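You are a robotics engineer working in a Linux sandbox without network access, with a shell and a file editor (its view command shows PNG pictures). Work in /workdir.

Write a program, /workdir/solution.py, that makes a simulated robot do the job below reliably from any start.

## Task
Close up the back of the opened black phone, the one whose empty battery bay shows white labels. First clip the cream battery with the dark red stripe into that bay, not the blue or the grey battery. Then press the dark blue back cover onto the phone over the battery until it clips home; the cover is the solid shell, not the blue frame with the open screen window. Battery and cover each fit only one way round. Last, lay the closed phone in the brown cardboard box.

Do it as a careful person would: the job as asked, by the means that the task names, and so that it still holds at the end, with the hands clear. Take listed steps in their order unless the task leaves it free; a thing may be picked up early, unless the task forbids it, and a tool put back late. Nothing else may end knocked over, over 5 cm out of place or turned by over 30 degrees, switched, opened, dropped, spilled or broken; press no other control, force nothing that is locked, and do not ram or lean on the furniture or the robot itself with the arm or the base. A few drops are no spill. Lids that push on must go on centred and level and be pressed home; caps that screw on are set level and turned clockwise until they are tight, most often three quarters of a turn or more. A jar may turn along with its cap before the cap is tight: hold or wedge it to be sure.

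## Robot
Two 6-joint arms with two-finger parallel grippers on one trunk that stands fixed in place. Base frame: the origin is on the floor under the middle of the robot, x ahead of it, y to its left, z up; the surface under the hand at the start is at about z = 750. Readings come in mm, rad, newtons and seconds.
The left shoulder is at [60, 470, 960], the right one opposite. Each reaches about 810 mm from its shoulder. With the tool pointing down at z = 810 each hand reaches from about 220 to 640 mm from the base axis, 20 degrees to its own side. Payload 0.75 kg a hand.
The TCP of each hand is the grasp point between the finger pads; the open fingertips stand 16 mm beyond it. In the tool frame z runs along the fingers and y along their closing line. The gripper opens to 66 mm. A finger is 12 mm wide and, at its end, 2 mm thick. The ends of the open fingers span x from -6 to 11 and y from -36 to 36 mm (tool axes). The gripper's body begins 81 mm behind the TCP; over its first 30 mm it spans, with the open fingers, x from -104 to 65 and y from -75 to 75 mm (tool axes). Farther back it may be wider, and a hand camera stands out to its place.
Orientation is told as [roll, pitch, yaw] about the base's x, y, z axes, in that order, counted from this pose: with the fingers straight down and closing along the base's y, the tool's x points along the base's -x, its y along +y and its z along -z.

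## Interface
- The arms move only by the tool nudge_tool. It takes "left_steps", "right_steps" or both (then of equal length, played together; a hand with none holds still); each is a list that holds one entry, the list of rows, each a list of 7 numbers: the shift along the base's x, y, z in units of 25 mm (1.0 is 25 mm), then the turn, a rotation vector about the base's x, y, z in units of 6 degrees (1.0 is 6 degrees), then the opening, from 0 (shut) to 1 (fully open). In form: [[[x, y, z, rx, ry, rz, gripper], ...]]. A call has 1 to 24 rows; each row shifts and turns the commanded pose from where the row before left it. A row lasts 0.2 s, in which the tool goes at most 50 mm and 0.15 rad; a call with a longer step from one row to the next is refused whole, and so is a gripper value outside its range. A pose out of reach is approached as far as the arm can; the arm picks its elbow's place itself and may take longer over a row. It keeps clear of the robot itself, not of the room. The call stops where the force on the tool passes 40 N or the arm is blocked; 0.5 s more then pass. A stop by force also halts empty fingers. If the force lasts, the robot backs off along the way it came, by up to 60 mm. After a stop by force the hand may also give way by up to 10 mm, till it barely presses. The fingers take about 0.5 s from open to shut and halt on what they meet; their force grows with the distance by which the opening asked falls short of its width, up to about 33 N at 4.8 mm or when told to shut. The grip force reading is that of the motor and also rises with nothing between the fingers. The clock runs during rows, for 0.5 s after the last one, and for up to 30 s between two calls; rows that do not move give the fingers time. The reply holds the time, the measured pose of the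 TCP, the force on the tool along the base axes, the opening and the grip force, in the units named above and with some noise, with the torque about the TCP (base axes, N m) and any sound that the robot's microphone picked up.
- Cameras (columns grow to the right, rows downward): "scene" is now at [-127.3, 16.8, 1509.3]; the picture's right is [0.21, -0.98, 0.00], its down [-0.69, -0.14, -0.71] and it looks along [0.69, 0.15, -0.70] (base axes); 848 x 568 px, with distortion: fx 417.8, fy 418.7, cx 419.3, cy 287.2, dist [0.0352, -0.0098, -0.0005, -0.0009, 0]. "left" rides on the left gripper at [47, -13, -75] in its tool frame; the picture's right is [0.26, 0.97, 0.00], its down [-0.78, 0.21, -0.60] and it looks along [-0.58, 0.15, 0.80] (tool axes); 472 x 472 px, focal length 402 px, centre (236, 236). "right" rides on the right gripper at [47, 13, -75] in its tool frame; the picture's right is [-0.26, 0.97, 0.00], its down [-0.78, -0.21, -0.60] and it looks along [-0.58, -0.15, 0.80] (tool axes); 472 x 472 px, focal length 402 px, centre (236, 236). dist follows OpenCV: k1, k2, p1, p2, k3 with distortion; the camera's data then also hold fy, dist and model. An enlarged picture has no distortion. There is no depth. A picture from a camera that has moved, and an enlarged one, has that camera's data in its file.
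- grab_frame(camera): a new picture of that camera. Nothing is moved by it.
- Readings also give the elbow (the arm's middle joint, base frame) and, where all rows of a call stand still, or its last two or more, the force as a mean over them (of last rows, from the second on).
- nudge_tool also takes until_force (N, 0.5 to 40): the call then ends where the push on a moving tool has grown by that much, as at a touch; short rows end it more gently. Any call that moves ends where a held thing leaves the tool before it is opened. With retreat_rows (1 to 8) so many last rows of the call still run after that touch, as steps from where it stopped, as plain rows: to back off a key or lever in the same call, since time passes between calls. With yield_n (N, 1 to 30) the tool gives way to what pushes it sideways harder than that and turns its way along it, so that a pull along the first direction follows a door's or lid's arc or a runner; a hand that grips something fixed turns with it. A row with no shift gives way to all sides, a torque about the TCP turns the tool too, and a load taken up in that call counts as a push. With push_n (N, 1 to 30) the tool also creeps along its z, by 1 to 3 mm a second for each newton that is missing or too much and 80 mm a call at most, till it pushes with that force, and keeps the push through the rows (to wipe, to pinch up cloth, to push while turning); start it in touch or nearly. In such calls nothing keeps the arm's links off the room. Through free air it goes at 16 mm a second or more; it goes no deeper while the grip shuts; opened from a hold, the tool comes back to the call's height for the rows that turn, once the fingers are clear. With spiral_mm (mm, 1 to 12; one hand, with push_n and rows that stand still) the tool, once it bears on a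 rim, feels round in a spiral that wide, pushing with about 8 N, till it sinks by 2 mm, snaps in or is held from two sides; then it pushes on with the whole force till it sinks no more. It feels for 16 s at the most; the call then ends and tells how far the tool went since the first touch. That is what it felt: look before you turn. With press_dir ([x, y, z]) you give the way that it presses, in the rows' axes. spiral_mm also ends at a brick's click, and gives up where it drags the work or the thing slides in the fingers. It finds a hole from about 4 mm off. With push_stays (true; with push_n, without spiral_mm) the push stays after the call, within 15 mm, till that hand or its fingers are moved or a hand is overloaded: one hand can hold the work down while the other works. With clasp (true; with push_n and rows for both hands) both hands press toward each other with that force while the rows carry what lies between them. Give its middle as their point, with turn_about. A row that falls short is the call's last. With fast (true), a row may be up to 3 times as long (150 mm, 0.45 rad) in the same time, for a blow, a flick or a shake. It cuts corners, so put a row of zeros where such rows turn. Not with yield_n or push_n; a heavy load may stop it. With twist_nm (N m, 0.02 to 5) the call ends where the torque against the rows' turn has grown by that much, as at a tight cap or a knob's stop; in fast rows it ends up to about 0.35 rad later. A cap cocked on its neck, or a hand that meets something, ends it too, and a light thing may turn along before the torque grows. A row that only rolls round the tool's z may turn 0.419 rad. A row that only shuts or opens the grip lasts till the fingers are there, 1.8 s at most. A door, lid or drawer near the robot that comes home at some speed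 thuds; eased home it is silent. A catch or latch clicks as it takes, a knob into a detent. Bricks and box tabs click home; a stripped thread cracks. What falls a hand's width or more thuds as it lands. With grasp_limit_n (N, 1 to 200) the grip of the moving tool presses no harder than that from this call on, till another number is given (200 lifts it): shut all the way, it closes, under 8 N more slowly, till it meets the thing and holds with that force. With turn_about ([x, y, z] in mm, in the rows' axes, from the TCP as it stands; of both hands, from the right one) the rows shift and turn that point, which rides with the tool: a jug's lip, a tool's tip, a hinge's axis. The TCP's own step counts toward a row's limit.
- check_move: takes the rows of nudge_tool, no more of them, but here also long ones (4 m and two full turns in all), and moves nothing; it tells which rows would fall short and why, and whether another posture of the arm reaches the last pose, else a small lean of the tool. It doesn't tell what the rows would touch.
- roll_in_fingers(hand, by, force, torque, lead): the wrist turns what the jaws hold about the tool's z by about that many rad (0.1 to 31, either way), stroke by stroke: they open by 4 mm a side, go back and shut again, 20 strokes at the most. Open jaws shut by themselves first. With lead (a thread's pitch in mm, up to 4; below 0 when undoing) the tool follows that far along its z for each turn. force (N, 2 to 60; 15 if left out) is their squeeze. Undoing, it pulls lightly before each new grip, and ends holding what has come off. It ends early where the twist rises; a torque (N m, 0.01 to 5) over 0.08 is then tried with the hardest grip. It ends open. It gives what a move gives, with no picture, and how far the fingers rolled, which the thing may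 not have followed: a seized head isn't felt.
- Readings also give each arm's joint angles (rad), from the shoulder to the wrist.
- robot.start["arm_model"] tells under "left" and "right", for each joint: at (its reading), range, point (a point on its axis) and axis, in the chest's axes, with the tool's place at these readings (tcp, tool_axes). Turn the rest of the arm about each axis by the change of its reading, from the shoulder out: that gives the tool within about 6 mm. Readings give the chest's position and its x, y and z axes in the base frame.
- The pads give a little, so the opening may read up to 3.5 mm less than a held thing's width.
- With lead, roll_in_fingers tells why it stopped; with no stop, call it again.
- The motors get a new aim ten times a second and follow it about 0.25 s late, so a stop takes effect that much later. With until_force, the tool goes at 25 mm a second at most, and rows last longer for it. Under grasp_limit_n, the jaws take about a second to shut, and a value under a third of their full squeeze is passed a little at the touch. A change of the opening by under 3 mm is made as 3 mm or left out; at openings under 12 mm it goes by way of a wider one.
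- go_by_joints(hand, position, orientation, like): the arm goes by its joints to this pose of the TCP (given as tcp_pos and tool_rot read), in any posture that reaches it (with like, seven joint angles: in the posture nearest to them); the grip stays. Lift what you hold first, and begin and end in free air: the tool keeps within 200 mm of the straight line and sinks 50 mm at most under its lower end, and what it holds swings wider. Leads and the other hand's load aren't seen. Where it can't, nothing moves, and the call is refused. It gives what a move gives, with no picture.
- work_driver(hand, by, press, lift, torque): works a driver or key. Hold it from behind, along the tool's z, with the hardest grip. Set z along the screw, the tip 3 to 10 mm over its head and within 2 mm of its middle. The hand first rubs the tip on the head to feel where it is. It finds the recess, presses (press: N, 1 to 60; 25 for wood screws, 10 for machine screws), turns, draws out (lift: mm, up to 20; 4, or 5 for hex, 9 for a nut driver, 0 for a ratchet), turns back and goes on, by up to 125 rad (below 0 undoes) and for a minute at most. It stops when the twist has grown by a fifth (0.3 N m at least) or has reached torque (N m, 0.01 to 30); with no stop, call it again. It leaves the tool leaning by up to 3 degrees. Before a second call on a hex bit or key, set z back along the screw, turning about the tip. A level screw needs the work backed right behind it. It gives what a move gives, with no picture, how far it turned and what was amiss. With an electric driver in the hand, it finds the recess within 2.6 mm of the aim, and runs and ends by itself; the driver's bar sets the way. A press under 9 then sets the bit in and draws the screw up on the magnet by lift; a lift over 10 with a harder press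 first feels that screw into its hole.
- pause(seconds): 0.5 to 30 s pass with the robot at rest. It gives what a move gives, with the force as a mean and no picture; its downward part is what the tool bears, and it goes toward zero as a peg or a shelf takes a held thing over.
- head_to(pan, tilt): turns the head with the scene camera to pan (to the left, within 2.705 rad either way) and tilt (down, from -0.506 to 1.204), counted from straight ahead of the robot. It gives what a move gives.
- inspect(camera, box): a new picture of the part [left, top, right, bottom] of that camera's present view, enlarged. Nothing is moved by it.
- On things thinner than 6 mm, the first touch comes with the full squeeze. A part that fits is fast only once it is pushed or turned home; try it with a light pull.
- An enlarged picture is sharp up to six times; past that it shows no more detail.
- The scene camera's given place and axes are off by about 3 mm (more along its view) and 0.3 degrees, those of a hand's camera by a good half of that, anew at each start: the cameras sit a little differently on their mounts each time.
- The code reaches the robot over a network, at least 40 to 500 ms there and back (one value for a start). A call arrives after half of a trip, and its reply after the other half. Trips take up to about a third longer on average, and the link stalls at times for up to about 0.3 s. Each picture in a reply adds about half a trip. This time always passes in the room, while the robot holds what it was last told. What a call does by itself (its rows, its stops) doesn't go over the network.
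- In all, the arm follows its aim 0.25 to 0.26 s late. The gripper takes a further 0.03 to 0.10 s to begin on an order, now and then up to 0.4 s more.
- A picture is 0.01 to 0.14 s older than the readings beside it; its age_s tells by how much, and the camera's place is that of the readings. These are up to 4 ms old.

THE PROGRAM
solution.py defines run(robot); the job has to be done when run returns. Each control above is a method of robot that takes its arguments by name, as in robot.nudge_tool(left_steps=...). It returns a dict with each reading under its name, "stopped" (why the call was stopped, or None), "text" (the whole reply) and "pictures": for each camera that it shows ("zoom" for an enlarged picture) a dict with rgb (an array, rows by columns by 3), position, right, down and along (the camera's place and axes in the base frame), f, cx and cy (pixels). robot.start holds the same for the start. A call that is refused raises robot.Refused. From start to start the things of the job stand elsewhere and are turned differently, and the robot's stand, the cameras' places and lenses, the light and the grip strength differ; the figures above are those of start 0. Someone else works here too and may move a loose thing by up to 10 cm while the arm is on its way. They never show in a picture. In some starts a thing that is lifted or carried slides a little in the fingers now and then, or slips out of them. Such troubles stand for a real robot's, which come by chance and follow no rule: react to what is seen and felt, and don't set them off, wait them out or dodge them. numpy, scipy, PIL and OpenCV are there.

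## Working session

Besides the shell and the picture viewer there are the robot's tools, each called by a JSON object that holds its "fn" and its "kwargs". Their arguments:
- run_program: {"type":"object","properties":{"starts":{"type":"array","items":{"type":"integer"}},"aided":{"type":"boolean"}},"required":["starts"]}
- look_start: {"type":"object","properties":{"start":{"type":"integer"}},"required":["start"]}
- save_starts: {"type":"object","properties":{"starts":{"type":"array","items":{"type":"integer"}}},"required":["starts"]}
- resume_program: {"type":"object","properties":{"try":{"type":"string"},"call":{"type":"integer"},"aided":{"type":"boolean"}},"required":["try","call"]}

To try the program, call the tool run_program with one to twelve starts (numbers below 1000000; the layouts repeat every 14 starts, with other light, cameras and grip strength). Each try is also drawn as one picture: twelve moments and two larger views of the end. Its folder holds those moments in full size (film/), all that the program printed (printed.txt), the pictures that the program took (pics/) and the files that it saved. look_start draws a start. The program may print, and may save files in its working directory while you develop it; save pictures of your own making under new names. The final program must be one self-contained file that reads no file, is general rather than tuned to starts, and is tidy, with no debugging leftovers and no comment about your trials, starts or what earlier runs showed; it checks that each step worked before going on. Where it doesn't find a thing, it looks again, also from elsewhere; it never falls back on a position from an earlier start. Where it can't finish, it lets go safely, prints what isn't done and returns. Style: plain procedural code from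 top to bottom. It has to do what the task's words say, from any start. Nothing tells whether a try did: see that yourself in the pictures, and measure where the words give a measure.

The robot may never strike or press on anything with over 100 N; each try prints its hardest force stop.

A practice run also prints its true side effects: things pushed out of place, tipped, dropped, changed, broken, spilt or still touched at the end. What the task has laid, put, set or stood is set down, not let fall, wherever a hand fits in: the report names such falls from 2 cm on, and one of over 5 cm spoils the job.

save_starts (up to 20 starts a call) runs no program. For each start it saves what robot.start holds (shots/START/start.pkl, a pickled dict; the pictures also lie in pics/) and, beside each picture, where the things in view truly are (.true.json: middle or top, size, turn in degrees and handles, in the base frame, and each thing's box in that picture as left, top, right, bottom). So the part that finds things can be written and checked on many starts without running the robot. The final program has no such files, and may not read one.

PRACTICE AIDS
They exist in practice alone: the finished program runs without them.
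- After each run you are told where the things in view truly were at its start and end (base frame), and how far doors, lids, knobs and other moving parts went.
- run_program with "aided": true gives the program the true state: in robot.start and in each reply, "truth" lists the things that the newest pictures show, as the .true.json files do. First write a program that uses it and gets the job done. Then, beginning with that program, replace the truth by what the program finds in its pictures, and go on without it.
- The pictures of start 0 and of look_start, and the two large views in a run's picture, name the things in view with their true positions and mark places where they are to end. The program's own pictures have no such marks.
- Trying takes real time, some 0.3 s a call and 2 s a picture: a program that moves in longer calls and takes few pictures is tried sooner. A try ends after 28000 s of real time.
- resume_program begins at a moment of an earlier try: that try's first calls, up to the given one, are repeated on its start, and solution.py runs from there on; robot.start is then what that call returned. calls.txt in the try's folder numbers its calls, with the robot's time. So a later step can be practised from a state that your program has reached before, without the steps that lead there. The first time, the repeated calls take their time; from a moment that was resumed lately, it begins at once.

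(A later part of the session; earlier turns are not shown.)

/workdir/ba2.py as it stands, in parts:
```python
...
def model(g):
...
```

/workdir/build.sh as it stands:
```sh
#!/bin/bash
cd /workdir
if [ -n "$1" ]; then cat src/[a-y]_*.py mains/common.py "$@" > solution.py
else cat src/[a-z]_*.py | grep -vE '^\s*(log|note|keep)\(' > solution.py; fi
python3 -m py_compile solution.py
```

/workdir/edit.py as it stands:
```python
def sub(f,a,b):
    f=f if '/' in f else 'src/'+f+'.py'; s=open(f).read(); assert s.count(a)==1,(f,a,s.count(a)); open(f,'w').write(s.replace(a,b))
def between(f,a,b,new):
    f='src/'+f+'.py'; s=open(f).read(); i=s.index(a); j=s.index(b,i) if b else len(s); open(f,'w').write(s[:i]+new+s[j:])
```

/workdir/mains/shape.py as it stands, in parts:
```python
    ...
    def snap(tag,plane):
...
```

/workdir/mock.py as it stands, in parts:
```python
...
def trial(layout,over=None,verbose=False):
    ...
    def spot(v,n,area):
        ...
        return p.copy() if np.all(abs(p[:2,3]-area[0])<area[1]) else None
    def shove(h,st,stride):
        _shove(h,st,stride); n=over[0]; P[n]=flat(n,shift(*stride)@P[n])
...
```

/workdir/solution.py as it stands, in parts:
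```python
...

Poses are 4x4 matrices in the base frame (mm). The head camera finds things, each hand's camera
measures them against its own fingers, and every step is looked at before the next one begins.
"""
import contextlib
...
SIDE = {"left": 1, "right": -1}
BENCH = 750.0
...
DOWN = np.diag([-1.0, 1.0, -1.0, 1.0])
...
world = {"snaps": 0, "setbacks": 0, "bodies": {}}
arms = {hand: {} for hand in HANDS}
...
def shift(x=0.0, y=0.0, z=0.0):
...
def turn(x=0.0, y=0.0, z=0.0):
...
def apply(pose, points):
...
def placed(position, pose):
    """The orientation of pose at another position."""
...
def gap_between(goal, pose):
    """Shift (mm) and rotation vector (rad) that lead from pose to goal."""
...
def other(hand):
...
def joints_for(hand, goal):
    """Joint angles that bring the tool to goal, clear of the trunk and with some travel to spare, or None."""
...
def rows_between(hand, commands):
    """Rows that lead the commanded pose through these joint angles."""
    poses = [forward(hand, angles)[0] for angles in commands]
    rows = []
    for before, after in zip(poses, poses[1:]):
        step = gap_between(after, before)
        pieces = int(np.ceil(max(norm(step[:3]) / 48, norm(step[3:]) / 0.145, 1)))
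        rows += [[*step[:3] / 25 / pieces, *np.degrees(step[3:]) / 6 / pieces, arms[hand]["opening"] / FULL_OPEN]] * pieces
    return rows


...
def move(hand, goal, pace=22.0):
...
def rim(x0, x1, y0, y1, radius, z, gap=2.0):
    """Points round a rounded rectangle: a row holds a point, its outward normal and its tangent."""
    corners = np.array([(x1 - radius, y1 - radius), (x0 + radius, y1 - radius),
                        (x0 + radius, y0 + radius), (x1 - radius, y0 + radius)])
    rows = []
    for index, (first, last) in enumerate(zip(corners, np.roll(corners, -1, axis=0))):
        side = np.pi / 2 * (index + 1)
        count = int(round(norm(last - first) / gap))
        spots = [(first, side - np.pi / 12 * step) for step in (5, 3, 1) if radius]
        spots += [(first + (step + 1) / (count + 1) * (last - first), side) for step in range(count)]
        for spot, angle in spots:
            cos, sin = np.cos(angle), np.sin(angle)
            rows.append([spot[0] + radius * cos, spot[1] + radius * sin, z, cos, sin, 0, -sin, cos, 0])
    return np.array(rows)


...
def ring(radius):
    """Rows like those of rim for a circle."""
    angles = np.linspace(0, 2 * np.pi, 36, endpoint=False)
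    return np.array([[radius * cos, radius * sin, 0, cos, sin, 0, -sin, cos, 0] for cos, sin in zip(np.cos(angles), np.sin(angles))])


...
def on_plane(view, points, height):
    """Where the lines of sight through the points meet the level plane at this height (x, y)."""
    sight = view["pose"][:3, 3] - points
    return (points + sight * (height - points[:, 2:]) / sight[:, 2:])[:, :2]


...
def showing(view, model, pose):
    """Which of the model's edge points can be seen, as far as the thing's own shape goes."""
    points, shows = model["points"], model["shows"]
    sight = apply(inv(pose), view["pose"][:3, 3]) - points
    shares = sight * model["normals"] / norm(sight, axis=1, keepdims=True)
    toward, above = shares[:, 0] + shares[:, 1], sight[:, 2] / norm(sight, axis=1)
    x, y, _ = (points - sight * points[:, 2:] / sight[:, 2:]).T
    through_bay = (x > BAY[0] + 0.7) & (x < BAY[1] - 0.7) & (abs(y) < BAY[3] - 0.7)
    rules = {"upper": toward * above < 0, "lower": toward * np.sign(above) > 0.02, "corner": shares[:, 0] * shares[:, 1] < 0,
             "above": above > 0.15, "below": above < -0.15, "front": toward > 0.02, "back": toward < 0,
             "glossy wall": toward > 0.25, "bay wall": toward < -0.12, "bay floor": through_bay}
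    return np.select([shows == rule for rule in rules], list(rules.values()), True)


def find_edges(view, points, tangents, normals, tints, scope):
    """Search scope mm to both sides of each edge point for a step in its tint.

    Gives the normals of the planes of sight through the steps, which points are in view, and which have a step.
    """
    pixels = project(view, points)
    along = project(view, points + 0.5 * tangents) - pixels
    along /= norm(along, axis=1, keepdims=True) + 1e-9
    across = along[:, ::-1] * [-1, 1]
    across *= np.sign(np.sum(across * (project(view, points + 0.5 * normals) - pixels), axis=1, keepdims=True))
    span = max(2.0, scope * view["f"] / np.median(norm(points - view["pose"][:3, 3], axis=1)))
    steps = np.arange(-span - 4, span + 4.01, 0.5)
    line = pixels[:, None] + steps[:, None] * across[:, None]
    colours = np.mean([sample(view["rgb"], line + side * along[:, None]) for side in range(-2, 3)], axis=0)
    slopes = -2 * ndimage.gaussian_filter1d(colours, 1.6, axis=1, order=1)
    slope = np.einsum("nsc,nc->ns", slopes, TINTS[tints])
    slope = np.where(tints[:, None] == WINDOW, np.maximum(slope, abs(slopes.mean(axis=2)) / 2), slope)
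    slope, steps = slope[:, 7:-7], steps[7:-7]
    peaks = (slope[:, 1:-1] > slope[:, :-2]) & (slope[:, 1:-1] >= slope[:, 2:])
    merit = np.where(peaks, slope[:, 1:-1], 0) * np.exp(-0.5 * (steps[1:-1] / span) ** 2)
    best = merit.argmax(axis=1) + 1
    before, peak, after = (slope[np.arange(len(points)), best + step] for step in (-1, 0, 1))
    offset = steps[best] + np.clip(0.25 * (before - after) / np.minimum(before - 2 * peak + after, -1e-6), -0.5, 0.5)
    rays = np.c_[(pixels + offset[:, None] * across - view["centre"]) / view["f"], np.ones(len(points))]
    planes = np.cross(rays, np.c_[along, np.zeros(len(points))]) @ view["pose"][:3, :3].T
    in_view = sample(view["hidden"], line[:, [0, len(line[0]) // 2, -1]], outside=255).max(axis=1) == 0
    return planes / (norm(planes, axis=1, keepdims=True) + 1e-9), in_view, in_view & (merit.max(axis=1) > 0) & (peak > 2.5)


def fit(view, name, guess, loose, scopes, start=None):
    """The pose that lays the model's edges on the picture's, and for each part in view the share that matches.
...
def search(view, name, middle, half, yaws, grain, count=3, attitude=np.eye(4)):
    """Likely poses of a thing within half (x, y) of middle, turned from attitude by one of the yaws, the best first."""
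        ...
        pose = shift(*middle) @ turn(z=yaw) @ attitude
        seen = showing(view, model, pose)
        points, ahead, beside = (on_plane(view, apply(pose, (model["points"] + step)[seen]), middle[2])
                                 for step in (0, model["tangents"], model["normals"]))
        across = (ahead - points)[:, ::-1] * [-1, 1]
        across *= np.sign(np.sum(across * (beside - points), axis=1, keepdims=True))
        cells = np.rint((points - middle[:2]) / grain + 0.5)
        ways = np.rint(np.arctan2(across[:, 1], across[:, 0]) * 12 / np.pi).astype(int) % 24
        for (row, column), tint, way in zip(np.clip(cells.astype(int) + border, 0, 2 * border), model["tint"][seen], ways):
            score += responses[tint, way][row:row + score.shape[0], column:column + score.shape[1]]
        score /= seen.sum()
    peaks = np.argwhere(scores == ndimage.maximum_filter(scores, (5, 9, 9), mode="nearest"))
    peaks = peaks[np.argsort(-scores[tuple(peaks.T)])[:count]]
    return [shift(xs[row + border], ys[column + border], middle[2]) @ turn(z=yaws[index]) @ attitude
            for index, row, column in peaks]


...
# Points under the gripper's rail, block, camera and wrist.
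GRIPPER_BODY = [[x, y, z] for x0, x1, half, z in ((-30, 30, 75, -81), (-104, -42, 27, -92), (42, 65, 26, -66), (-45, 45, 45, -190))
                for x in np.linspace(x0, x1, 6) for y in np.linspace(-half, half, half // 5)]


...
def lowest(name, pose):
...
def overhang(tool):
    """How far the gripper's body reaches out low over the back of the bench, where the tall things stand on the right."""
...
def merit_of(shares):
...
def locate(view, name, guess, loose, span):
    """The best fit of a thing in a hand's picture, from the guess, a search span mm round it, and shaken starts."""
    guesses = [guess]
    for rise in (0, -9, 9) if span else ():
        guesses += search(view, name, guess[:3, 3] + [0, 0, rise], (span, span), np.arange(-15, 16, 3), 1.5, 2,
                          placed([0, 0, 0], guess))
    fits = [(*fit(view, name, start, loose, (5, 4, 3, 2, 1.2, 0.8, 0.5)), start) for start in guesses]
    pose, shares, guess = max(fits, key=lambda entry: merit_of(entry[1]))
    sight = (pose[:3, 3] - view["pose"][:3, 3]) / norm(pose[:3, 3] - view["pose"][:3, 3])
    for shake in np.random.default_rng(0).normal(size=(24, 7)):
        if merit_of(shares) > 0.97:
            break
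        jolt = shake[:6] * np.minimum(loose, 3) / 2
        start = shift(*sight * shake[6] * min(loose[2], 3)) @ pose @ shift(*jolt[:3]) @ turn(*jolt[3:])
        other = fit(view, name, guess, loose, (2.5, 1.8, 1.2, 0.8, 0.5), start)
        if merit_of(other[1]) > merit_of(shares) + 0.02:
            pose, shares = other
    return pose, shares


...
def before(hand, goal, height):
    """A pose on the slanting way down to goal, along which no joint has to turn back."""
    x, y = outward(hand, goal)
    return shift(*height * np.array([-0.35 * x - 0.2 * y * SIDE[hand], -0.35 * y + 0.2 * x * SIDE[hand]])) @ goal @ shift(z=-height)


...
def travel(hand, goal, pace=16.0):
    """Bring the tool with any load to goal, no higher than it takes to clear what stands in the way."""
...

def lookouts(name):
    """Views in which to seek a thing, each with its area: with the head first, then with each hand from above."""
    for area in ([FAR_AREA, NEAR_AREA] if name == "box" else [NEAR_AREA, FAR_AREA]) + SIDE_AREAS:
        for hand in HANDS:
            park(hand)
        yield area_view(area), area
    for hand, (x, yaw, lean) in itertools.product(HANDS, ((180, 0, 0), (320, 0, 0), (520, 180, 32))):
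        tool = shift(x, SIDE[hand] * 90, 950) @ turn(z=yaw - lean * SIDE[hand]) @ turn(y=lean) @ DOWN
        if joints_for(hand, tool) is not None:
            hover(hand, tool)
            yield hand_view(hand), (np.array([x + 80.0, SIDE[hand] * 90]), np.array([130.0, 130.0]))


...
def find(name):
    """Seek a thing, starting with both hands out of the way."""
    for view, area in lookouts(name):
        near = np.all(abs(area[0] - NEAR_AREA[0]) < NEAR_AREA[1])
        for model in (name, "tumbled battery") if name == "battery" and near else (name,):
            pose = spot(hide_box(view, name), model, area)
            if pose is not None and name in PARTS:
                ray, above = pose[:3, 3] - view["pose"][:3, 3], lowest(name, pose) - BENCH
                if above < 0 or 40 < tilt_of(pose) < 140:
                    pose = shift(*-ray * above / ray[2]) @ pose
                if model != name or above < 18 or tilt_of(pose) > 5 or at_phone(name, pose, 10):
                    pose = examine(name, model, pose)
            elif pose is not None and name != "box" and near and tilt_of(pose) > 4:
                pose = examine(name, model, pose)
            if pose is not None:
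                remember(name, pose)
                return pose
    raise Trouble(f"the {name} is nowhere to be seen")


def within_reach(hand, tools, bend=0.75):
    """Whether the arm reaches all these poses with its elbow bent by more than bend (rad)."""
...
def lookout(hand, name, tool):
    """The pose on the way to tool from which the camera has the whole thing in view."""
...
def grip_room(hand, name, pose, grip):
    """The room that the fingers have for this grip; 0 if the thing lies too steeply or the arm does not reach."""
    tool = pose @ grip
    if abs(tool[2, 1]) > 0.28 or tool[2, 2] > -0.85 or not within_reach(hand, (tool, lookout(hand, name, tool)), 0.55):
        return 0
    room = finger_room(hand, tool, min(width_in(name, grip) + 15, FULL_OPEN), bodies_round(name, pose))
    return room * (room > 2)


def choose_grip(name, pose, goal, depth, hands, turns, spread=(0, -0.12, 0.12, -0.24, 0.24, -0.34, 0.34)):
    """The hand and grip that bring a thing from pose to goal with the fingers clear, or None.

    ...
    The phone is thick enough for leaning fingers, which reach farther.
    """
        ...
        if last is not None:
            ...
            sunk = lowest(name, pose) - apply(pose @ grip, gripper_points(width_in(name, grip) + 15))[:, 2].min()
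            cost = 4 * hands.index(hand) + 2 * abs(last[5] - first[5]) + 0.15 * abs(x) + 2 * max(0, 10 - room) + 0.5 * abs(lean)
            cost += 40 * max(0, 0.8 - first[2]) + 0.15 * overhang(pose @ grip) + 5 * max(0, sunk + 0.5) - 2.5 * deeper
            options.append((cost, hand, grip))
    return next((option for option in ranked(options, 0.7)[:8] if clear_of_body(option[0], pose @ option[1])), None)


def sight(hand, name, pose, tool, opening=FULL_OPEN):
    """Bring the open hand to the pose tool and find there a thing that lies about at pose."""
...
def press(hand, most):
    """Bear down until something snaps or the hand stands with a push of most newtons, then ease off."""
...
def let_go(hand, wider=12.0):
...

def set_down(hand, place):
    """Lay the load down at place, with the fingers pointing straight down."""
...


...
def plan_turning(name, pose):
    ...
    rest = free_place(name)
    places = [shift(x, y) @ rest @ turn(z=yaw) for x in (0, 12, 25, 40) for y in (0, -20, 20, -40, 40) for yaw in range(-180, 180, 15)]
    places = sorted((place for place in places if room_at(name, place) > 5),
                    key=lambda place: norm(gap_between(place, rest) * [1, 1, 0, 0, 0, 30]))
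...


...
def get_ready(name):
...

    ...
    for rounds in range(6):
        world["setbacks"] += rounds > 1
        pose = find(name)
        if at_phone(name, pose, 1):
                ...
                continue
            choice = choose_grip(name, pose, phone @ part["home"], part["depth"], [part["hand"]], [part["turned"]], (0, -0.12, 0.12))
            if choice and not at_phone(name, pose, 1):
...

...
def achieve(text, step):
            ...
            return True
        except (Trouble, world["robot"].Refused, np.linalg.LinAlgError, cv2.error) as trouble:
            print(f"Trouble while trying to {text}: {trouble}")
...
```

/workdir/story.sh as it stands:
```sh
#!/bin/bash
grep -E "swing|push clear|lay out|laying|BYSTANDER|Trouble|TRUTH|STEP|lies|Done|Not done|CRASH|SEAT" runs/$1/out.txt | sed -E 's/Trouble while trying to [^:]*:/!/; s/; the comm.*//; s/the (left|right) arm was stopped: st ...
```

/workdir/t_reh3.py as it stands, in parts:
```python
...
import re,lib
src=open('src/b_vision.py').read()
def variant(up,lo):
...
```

```bash
cd /workdir; for r in $(ls runs | tail -4); do echo == $r; grep "FORCED at" runs/$r/out.txt; ./story.sh $r 150 | head -16; done
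```

```text
== 059_start83
   FORCED at [351.5   5.4 834.8]
 STEP lay the phone in the box
 laying left [ 15.9 3.1 -46.8] rpy [-0. 28. 91.] 0 [0.904, 1.066, 0.849, -0.428, 1.02, -1.956]
! FORCED the held thing left the tool
 TRUTH phone[357, 11, 774] yaw -117 tilt 18 cover[357, 13, 777] yaw -117 tilt 18 battery[347, -6, 782] yaw -116 tilt 18
 laying left [-15.9 -3.1 -46.8] rpy [ 0. 28. -89.] 0 [0.904, 1.068, 0.845, -0.427, 1.024, -1.963]
 lay out closed phone left [280. 0. 762.] rpy [ 0. 0. -90.] [3.2 0. 7.4]
! left STOP the held thing left the tool
 TRUTH phone[364, 31, 756] yaw -123 tilt 1 cover[364, 31, 759] yaw -123 tilt 1 battery[352, 12, 758] yaw -122 tilt 1
 laying left [ 15.9 3.1 -46.8] rpy [ 0. 28. 91.1] 0 [0.903, 1.063, 0.856, -0.429, 1.019, -1.96]
 lay out closed phone left [280. 0. 762.] rpy [ 0. 0. -90.] [16.3 -0. 10.6]
! the closed phone lay awkwardly for the left hand
 TRUTH phone[276, 4, 756] yaw -90 tilt 1 cover[277, 4, 759] yaw -90 tilt 1 battery[277, -18, 758] yaw -89 tilt 1
 laying left [-15.9 -3.1 -46.8] rpy [ -0. 28. -88.9] 0 [0.903, 1.055, 0.873, -0.433, 1.002, -1.951]
 lies [-14.5 -1.6 -40.7] rpy [ 2. 0.5 -88.8]
Done.
== 060_start85
   FORCED at [377.9   9.1 822.8]
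 STEP lay the phone in the box
 laying left [ 16.1 3.3 -46.9] rpy [ 0. 31. 87.7] 0 [0.684, 1.078, 0.859, -0.397, 0.784, -2.254]
! FORCED the held thing left the tool
 TRUTH phone[378, 23, 756] yaw -116 tilt 1 cover[378, 23, 759] yaw -116 tilt 1 battery[368, 3, 758] yaw -115 tilt 1
 laying left [ 16.1 3.3 -46.9] rpy [ 0. 31. 87.7] 0 [0.687, 1.082, 0.851, -0.41, 0.794, -2.249]
 lies [ 17.3 2.5 -40.4] rpy [ 0.1 1. 88.5]
Done.
== 061_start86
   FORCED at [389.4 -30.8 830.5]
 STEP lay the phone in the box
 laying right [-11.3 7.4 -46.9] rpy [ 0. 31. -170.2] 0 [0.86, 1.083, 0.853, -0.516, 0.881, -2.065]
 BYSTANDER box for repaired phones # 174 [557. -44. 780. -10.] -> [563. -45. 780. -9.]
! FORCED the held thing left the tool
 TRUTH phone[396, -36, 759] yaw -48 tilt 4 cover[395, -36, 762] yaw -48 tilt 4 battery[410, -52, 762] yaw -48 tilt 4
 laying right [ 11.3 -7.5 -46.9] rpy [-0. 31. 8.3] 0 [0.857, 1.103, 0.816, -0.527, 0.9, -2.074]
 lay out closed phone right [270. -30. 762.] rpy [ 0. 0. -90.] [-17.5 0. 10.4]
! the closed phone lay awkwardly for the right hand
 TRUTH phone[271, -36, 756] yaw -90 tilt 1 cover[271, -36, 759] yaw -90 tilt 1 battery[410, -52, 762] yaw -48 tilt 4
 laying right [-11.3 7.5 -46.9] rpy [ 0. 31. -171.7] 0 [0.857, 1.103, 0.816, -0.527, 0.9, -2.074]
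 lies [-12.8 6.3 -42.7] rpy [-0.7 -0.4 8.3]
Done.
== 062_start82
   FORCED at [434.  -31.2 839.9]
 STEP lay the phone in the box
 laying right [ 15.8 -3.3 -46.9] rpy [ 0. 31. -92.9] 0 [0.879, 1.09, 0.84, -0.51, 0.879, -2.071]
! FORCED the held thing left the tool
 TRUTH phone[413, -43, 787] yaw 6 tilt 35 cover[411, -43, 789] yaw 6 tilt 35 battery[429, -41, 801] yaw 7 tilt 35
 laying right [-15.8 3.3 -46.9] rpy [-0. 31. 87.1] 0 [0.88, 1.097, 0.825, -0.51, 0.891, -2.082]
 lay out closed phone right [270. -30. 762.] rpy [ 0. 0. -90.] [ 2. -0. 7.6]
! the closed phone lay awkwardly for the right hand
 TRUTH phone[267, -53, 756] yaw -90 tilt 1 cover[267, -53, 759] yaw -91 tilt 1 battery[429, -41, 801] yaw 7 tilt 35
 laying right [ 15.8 -3.3 -46.9] rpy [ 0. 31. -93.] 0 [0.88, 1.098, 0.824, -0.509, 0.892, -2.083]
 lies [ 20.2 -1.5 -42.2] rpy [-0.1 -1.1 86.1]
Done.
```

```bash
cd /workdir; ./build.sh; cp solution.py tmp/final_ctx10a.py; wc solution.py; cat > lint.py <<'EOF'
import ast,re,collections,builtins
src=open('solution.py').read(); t=ast.parse(src)
names=collections.Counter(n.id for n in ast.walk(t) if isinstance(n,ast.Name) and isinstance(n.ctx,ast.Load))
top=set()
for n in t.body:
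    if isinstance(n,(ast.FunctionDef,ast.ClassDef)): top.add(n.name)
    elif isinstance(n,ast.Assign): top|={m.id for x in n.targets for m in ast.walk(x) if isinstance(m,ast.Name)}
    elif isinstance(n,(ast.Import,ast.ImportFrom)): top|={(a.asname or a.name) for a in n.names}
print('unused top:',[k for k in top if not names[k]])
for f in [n for n in t.body if isinstance(n,ast.FunctionDef)]:
    st={n.id for n in ast.walk(f) if isinstance(n,ast.Name) and isinstance(n.ctx,ast.Store)}|{a.arg for n in ast.walk(f) if isinstance(n,(ast.FunctionDef,ast.Lambda)) for a in n.args.args+([n.args.vararg] if n.args.vararg else [])+([n.args.kwarg] if n.args.kwarg else [])}|{n.name for n in ast.walk(f) if isinstance(n,ast.ExceptHandler) and n.name}
    ld={n.id for n in ast.walk(f) if isinstance(n,ast.Name) and isinstance(n.ctx,ast.Load)}
    if st-ld-{'_'}: print(f.name,'unused',st-ld-{'_'})
    if ld-st-top-set(dir(builtins)): print(f.name,'UNDEFINED',ld-st-top-set(dir(builtins)))
    if st&top: print(f.name,'shadows',st&top)
print('long lines',[(i+1,len(l)) for i,l in enumerate(src.split('\n')) if len(l)>130])
print('functions',sum(isinstance(n,ast.FunctionDef) for n in t.body))
EOF
python3 lint.py; grep -n "#" solution.py | grep -v "\-\-\-\-" | cut -c1-170
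```

```text
 1613 10252 76741 solution.py
unused top: ['run']
rows_between shadows {'before'}
rim shadows {'spot'}
on_plane shadows {'sight'}
showing shadows {'sight'}
find_edges shadows {'before'}
search shadows {'column'}
locate shadows {'rise', 'other', 'sight'}
long lines [(325, 133), (560, 131), (848, 132), (996, 131), (1258, 135), (1363, 133)]
functions 138
22:SLACK = np.array([0.8, 2.0, 3.0, 1.5, 3.0, 2.0]) / 1000   # a joint is not turned back for less than this (rad)
23:GIVE = np.array([0, 5.4, 3.8, 0, 0, 0]) / 1e6             # rad per N mm of shoulder and elbow
24:SAGGED = np.array([0, 5, 8, 0, -3.5, 0]) / 1000           # how the commands lead the joints after a stop (rad)
25:STRETCHED = 0.9                                           # elbow angle (rad) under which the arm is nearly straight
255:            # the joint that waits leans the same way as the one that moves, so that their frictions cancel in the reading
293:# An edge's tint weighs red, green and blue so that the inner side of the edge comes out higher.
559:# Points under the gripper's rail, block, camera and wrist.
905:        travel(hand, before(hand, tool, 25), 30)   # the arm sags over a long way
1211:# (cost, x, y, yaw) from its free place: where a part that lies face down leaves the leaning gripper room to turn it over.
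1214:# fits: 1 goes into the phone, -1 goes over it. tilt: roll and pitch while a corner is tucked in, with dip to go.
1403:        rises = seat[2, :2] * size_of("cover")[:2] + [1.8, 0]   # until it is pressed, the windows' end stands highergrep: warning: stray \ before -
grep: warning: stray \ before -
grep: warning: stray \ before -
```

```bash
cd /workdir; cat > /tmp/e.py <<'EOF'
from edit import *
sub('a_motion','''Poses are 4x4 matrices in the base frame (mm). The head camera finds things, each hand's camera
measures them against its own fingers, and every step is looked at before the next one begins.
''','''The head camera finds things by their edges and colours, and each hand's camera measures them
against its own fingers. The phone is first laid where both arms work well. Each part is tucked in
by one corner, drawn against two walls, and pressed until it is heard to snap. Every step is looked
at before the next one begins; after any trouble it is done anew from where things then lie.

Poses are 4x4 matrices in the base frame (mm).
''')
sub('a_motion','''    for before, after in zip(poses, poses[1:]):
        step = gap_between(after, before)''','''    for first, last in zip(poses, poses[1:]):
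        step = gap_between(last, first)''')
sub('b_vision','''        for spot, angle in spots:
            cos, sin = np.cos(angle), np.sin(angle)
            rows.append([spot[0] + radius * cos, spot[1] + radius * sin, z, cos, sin, 0, -sin, cos, 0])''','''        for (x, y), angle in spots:
            cos, sin = np.cos(angle), np.sin(angle)
            rows.append([x + radius * cos, y + radius * sin, z, cos, sin, 0, -sin, cos, 0])''')
sub('b_vision','''    angles = np.linspace(0, 2 * np.pi, 36, endpoint=False)
    return np.array([[radius * cos, radius * sin, 0, cos, sin, 0, -sin, cos, 0] for cos, sin in zip(np.cos(angles), np.sin(angles))])''',
'''    angles = np.linspace(0, 2 * np.pi, 36, endpoint=False)
    return np.array([[radius * cos, radius * sin, 0, cos, sin, 0, -sin, cos, 0]
                     for cos, sin in zip(np.cos(angles), np.sin(angles))])''')
sub('b_vision','''    sight = view["pose"][:3, 3] - points
    return (points + sight * (height - points[:, 2:]) / sight[:, 2:])[:, :2]''','''    rays = view["pose"][:3, 3] - points
    return (points + rays * (height - points[:, 2:]) / rays[:, 2:])[:, :2]''')
sub('b_vision','''    sight = apply(inv(pose), view["pose"][:3, 3]) - points
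    shares = sight * model["normals"] / norm(sight, axis=1, keepdims=True)
    toward, above = shares[:, 0] + shares[:, 1], sight[:, 2] / norm(sight, axis=1)
    x, y, _ = (points - sight * points[:, 2:] / sight[:, 2:]).T''','''    rays = apply(inv(pose), view["pose"][:3, 3]) - points
    shares = rays * model["normals"] / norm(rays, axis=1, keepdims=True)
    toward, above = shares[:, 0] + shares[:, 1], rays[:, 2] / norm(rays, axis=1)
    x, y, _ = (points - rays * points[:, 2:] / rays[:, 2:]).T''')
sub('b_vision','''    before, peak, after = (''','''    inner, peak, outer = (''')
sub('b_vision','''0.25 * (before - after) / np.minimum(before - 2 * peak + after, -1e-6)''','''0.25 * (inner - outer) / np.minimum(inner - 2 * peak + outer, -1e-6)''')
sub('b_vision','''        for (row, column), tint, way in zip(np.clip(cells.astype(int) + border, 0, 2 * border), model["tint"][seen], ways):
            score += responses[tint, way][row:row + score.shape[0], column:column + score.shape[1]]''','''        for (i, j), tint, way in zip(np.clip(cells.astype(int) + border, 0, 2 * border), model["tint"][seen], ways):
            score += responses[tint, way][i:i + score.shape[0], j:j + score.shape[1]]''')
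sub('b_vision','''    return [shift(xs[row + border], ys[column + border], middle[2]) @ turn(z=yaws[index]) @ attitude
            for index, row, column in peaks]''','''    return [shift(xs[i + border], ys[j + border], middle[2]) @ turn(z=yaws[index]) @ attitude for index, i, j in peaks]''')
sub('c_room','''GRIPPER_BODY = [[x, y, z] for x0, x1, half, z in ((-30, 30, 75, -81), (-104, -42, 27, -92), (42, 65, 26, -66), (-45, 45, 45, -190))
''','''GRIPPER_BODY = [[x, y, z]
                for x0, x1, half, z in ((-30, 30, 75, -81), (-104, -42, 27, -92), (42, 65, 26, -66), (-45, 45, 45, -190))
''')
sub('d_seeing','''    for rise in (0, -9, 9) if span else ():
        guesses += search(view, name, guess[:3, 3] + [0, 0, rise],''','''    for up in (0, -9, 9) if span else ():
        guesses += search(view, name, guess[:3, 3] + [0, 0, up],''')
sub('d_seeing','''    sight = (pose[:3, 3] - view["pose"][:3, 3]) / norm''','''    ray = (pose[:3, 3] - view["pose"][:3, 3]) / norm''')
sub('d_seeing','''shift(*sight * shake[6]''','''shift(*ray * shake[6]''')
sub('d_seeing','''        other = fit(view, name, guess, loose, (2.5, 1.8, 1.2, 0.8, 0.5), start)
        if merit_of(other[1]) > merit_of(shares) + 0.02:
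            pose, shares = other''','''        rival = fit(view, name, guess, loose, (2.5, 1.8, 1.2, 0.8, 0.5), start)
        if merit_of(rival[1]) > merit_of(shares) + 0.02:
            pose, shares = rival''')
sub('e_handling','''    return shift(*height * np.array([-0.35 * x - 0.2 * y * SIDE[hand], -0.35 * y + 0.2 * x * SIDE[hand]])) @ goal @ shift(z=-height)''',
'''    slant = -0.35 * np.array([x, y]) + 0.2 * SIDE[hand] * np.array([-y, x])
    return shift(*height * slant) @ goal @ shift(z=-height)''')
sub('e_handling','''            cost = 4 * hands.index(hand) + 2 * abs(last[5] - first[5]) + 0.15 * abs(x) + 2 * max(0, 10 - room) + 0.5 * abs(lean)
            cost += 40 * max(0, 0.8 - first[2]) + 0.15 * overhang(pose @ grip) + 5 * max(0, sunk + 0.5) - 2.5 * deeper
''','''            cost = 4 * hands.index(hand) + 2 * abs(last[5] - first[5]) + 0.15 * abs(x) + 0.5 * abs(lean) - 2.5 * deeper
            cost += 2 * max(0, 10 - room) + 40 * max(0, 0.8 - first[2]) + 0.15 * overhang(pose @ grip) + 5 * max(0, sunk + 0.5)
''')
sub('e_handling','''    if abs(tool[2, 1]) > 0.28 or tool[2, 2] > -0.85 or not within_reach(hand, (tool, lookout(hand, name, tool)), 0.55):''',
'''    steep = abs(tool[2, 1]) > 0.28 or tool[2, 2] > -0.85
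    if steep or not within_reach(hand, (tool, lookout(hand, name, tool)), 0.55):''')
sub('e_handling','def lookouts(name):','def search_views(name):')
sub('e_handling','in lookouts(name):','in search_views(name):')
between('e_handling','def set_down(','def shove','''def resting_pose(hand, place):
    """The tool's pose, with the fingers straight down, in which the load touches the bench at place."""
    arm = arms[hand]
    tool = place @ inv(arm["held"])
    tool = placed(tool[:3, 3], turn(z=np.degrees(np.arctan2(-tool[0, 1], tool[1, 1]))) @ DOWN)
    return shift(z=BENCH - lowest(arm["load"], tool @ arm["held"])) @ tool


def set_down(hand, place):
    """Lay the load down at place, or end for end there if the wrist does not turn that far."""
    tool = resting_pose(hand, place)
    if joints_for(hand, tool) is None:
        tool = resting_pose(hand, place @ turn(z=180))
    travel(hand, before(hand, tool, 18))
    move(hand, before(hand, tool, 3), 5)
    press(hand, 8)
    let_go(hand)


''')
sub('f_job','''    places = [shift(x, y) @ rest @ turn(z=yaw) for x in (0, 12, 25, 40) for y in (0, -20, 20, -40, 40) for yaw in range(-180, 180, 15)]''',
'''    places = [shift(x, y) @ rest @ turn(z=yaw)
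              for x in (0, 12, 25, 40) for y in (0, -20, 20, -40, 40) for yaw in range(-180, 180, 15)]''')
sub('f_job','''            choice = choose_grip(name, pose, phone @ part["home"], part["depth"], [part["hand"]], [part["turned"]], (0, -0.12, 0.12))''',
'''            home = phone @ part["home"]
            choice = choose_grip(name, pose, home, part["depth"], [part["hand"]], [part["turned"]], (0, -0.12, 0.12))''')
sub('f_job','''        world["setbacks"] += rounds > 1
''','''        if rounds > 1:
            world["setbacks"] += 1
''')
sub('g_run','np.linalg.LinAlgError','ValueError')
EOF
PYTHONPATH=. python3 /tmp/e.py; ./build.sh; python3 lint.py; for l in 1 3 13; do python3 mock.py $l | tail -1; done; python3 mock.py 3 3,battery,300,-90,20,180,0 3,cover,300,100,-60,0,0 | tail -2 | cut -c1-250; tail -52 solution.py
```

```text
unused top: ['run']
long lines [(1002, 131)]
functions 139
1  172 elbow 0.88 lay out phone left [280 -30 760 -90] [ 3.2 0. 10.4] | !! Done.
3  172 elbow 0.91 lay out phone right [270 -30 760 -90] [-3.2 0. 10.4] | !! Done.
13  172 elbow 0.91 lay out phone right [280  0 760 -90] [-42.  0.  10.4] | !! Done.
3 ('battery', 300.0, -90.0, 20.0, 180.0, 0.0) 242 elbow 0.77 push clear tumbled battery right 125 [-15.4 42.3  0. ] [ 3.  1.1 12.9] | push clear tumbled battery left 125 [42.3 15.4 0. ] [ 1.1 -3. 12.9] | lay out battery right [ 280 -180 750 -90] [ 21
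3 ('cover', 300.0, 100.0, -60.0, 0.0, 0.0) 207 elbow 0.91 lay out phone right [270 -30 760 -90] [-3.2 0. 10.4] | lay out cover left [260 190 757 -75] [31.8 0. 11.4] | !! Done.
def clear_hands():
    """Lay down whatever is still held, and take both hands away."""
    for hand in HANDS:
        if holds(hand):
            with contextlib.suppress(Trouble):
                in_hand(hand)
            set_down(hand, free_place(arms[hand]["load"]))
        arms[hand]["load"] = None
        park(hand)


STEPS = [("find the things", look_round),
         ("clip the battery into the phone", lambda: fit_part("battery", seat_battery)),
         ("press the back cover home", lambda: fit_part("cover", seat_cover)),
         ("lay the phone in the box", box_phone)]
ATTEMPTS = 15


def achieve(text, step):
    """Do a step, and after any trouble do it anew from where things now lie; tells whether it was done."""
    world["setbacks"] = 0
    for attempt in range(ATTEMPTS):
        try:
            if attempt:
                clear_hands()
            step()
            return True
        except (Trouble, world["robot"].Refused, ValueError, cv2.error) as trouble:
            print(f"Trouble while trying to {text}: {trouble}")
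            world["setbacks"] += 1
    return False


def begin(robot):
    world.update(robot=robot, readings=robot.start, bodies={})
    for hand in HANDS:
        mount = inv(read_pose(hand)) @ camera_pose(robot.start["pictures"][hand])
        arms[hand].update({"skew": np.eye(4), "lead": np.zeros(6), "opening": FULL_OPEN, "load": None,
                           "given mount": mount, "mount": mount})


def run(robot):
    begin(robot)
    undone = [text for text, _ in STEPS]
    for text, step in STEPS:
        world["snaps"] = 0
        if not achieve(text, step):
            break
        undone.remove(text)
    if not achieve("take the hands away", clear_hands):
        undone.append("take the hands away")
    print("Not done: " + ", ".join(undone) if undone else "Done.")
```

```bash
cd /workdir && ./build.sh && wc -l solution.py && python3 lint.py; ls runs | tail -3
```

```text
1630 solution.py
unused top: ['run']
long lines [(1002, 131)]
functions 139
060_start85
061_start86
062_start82
```

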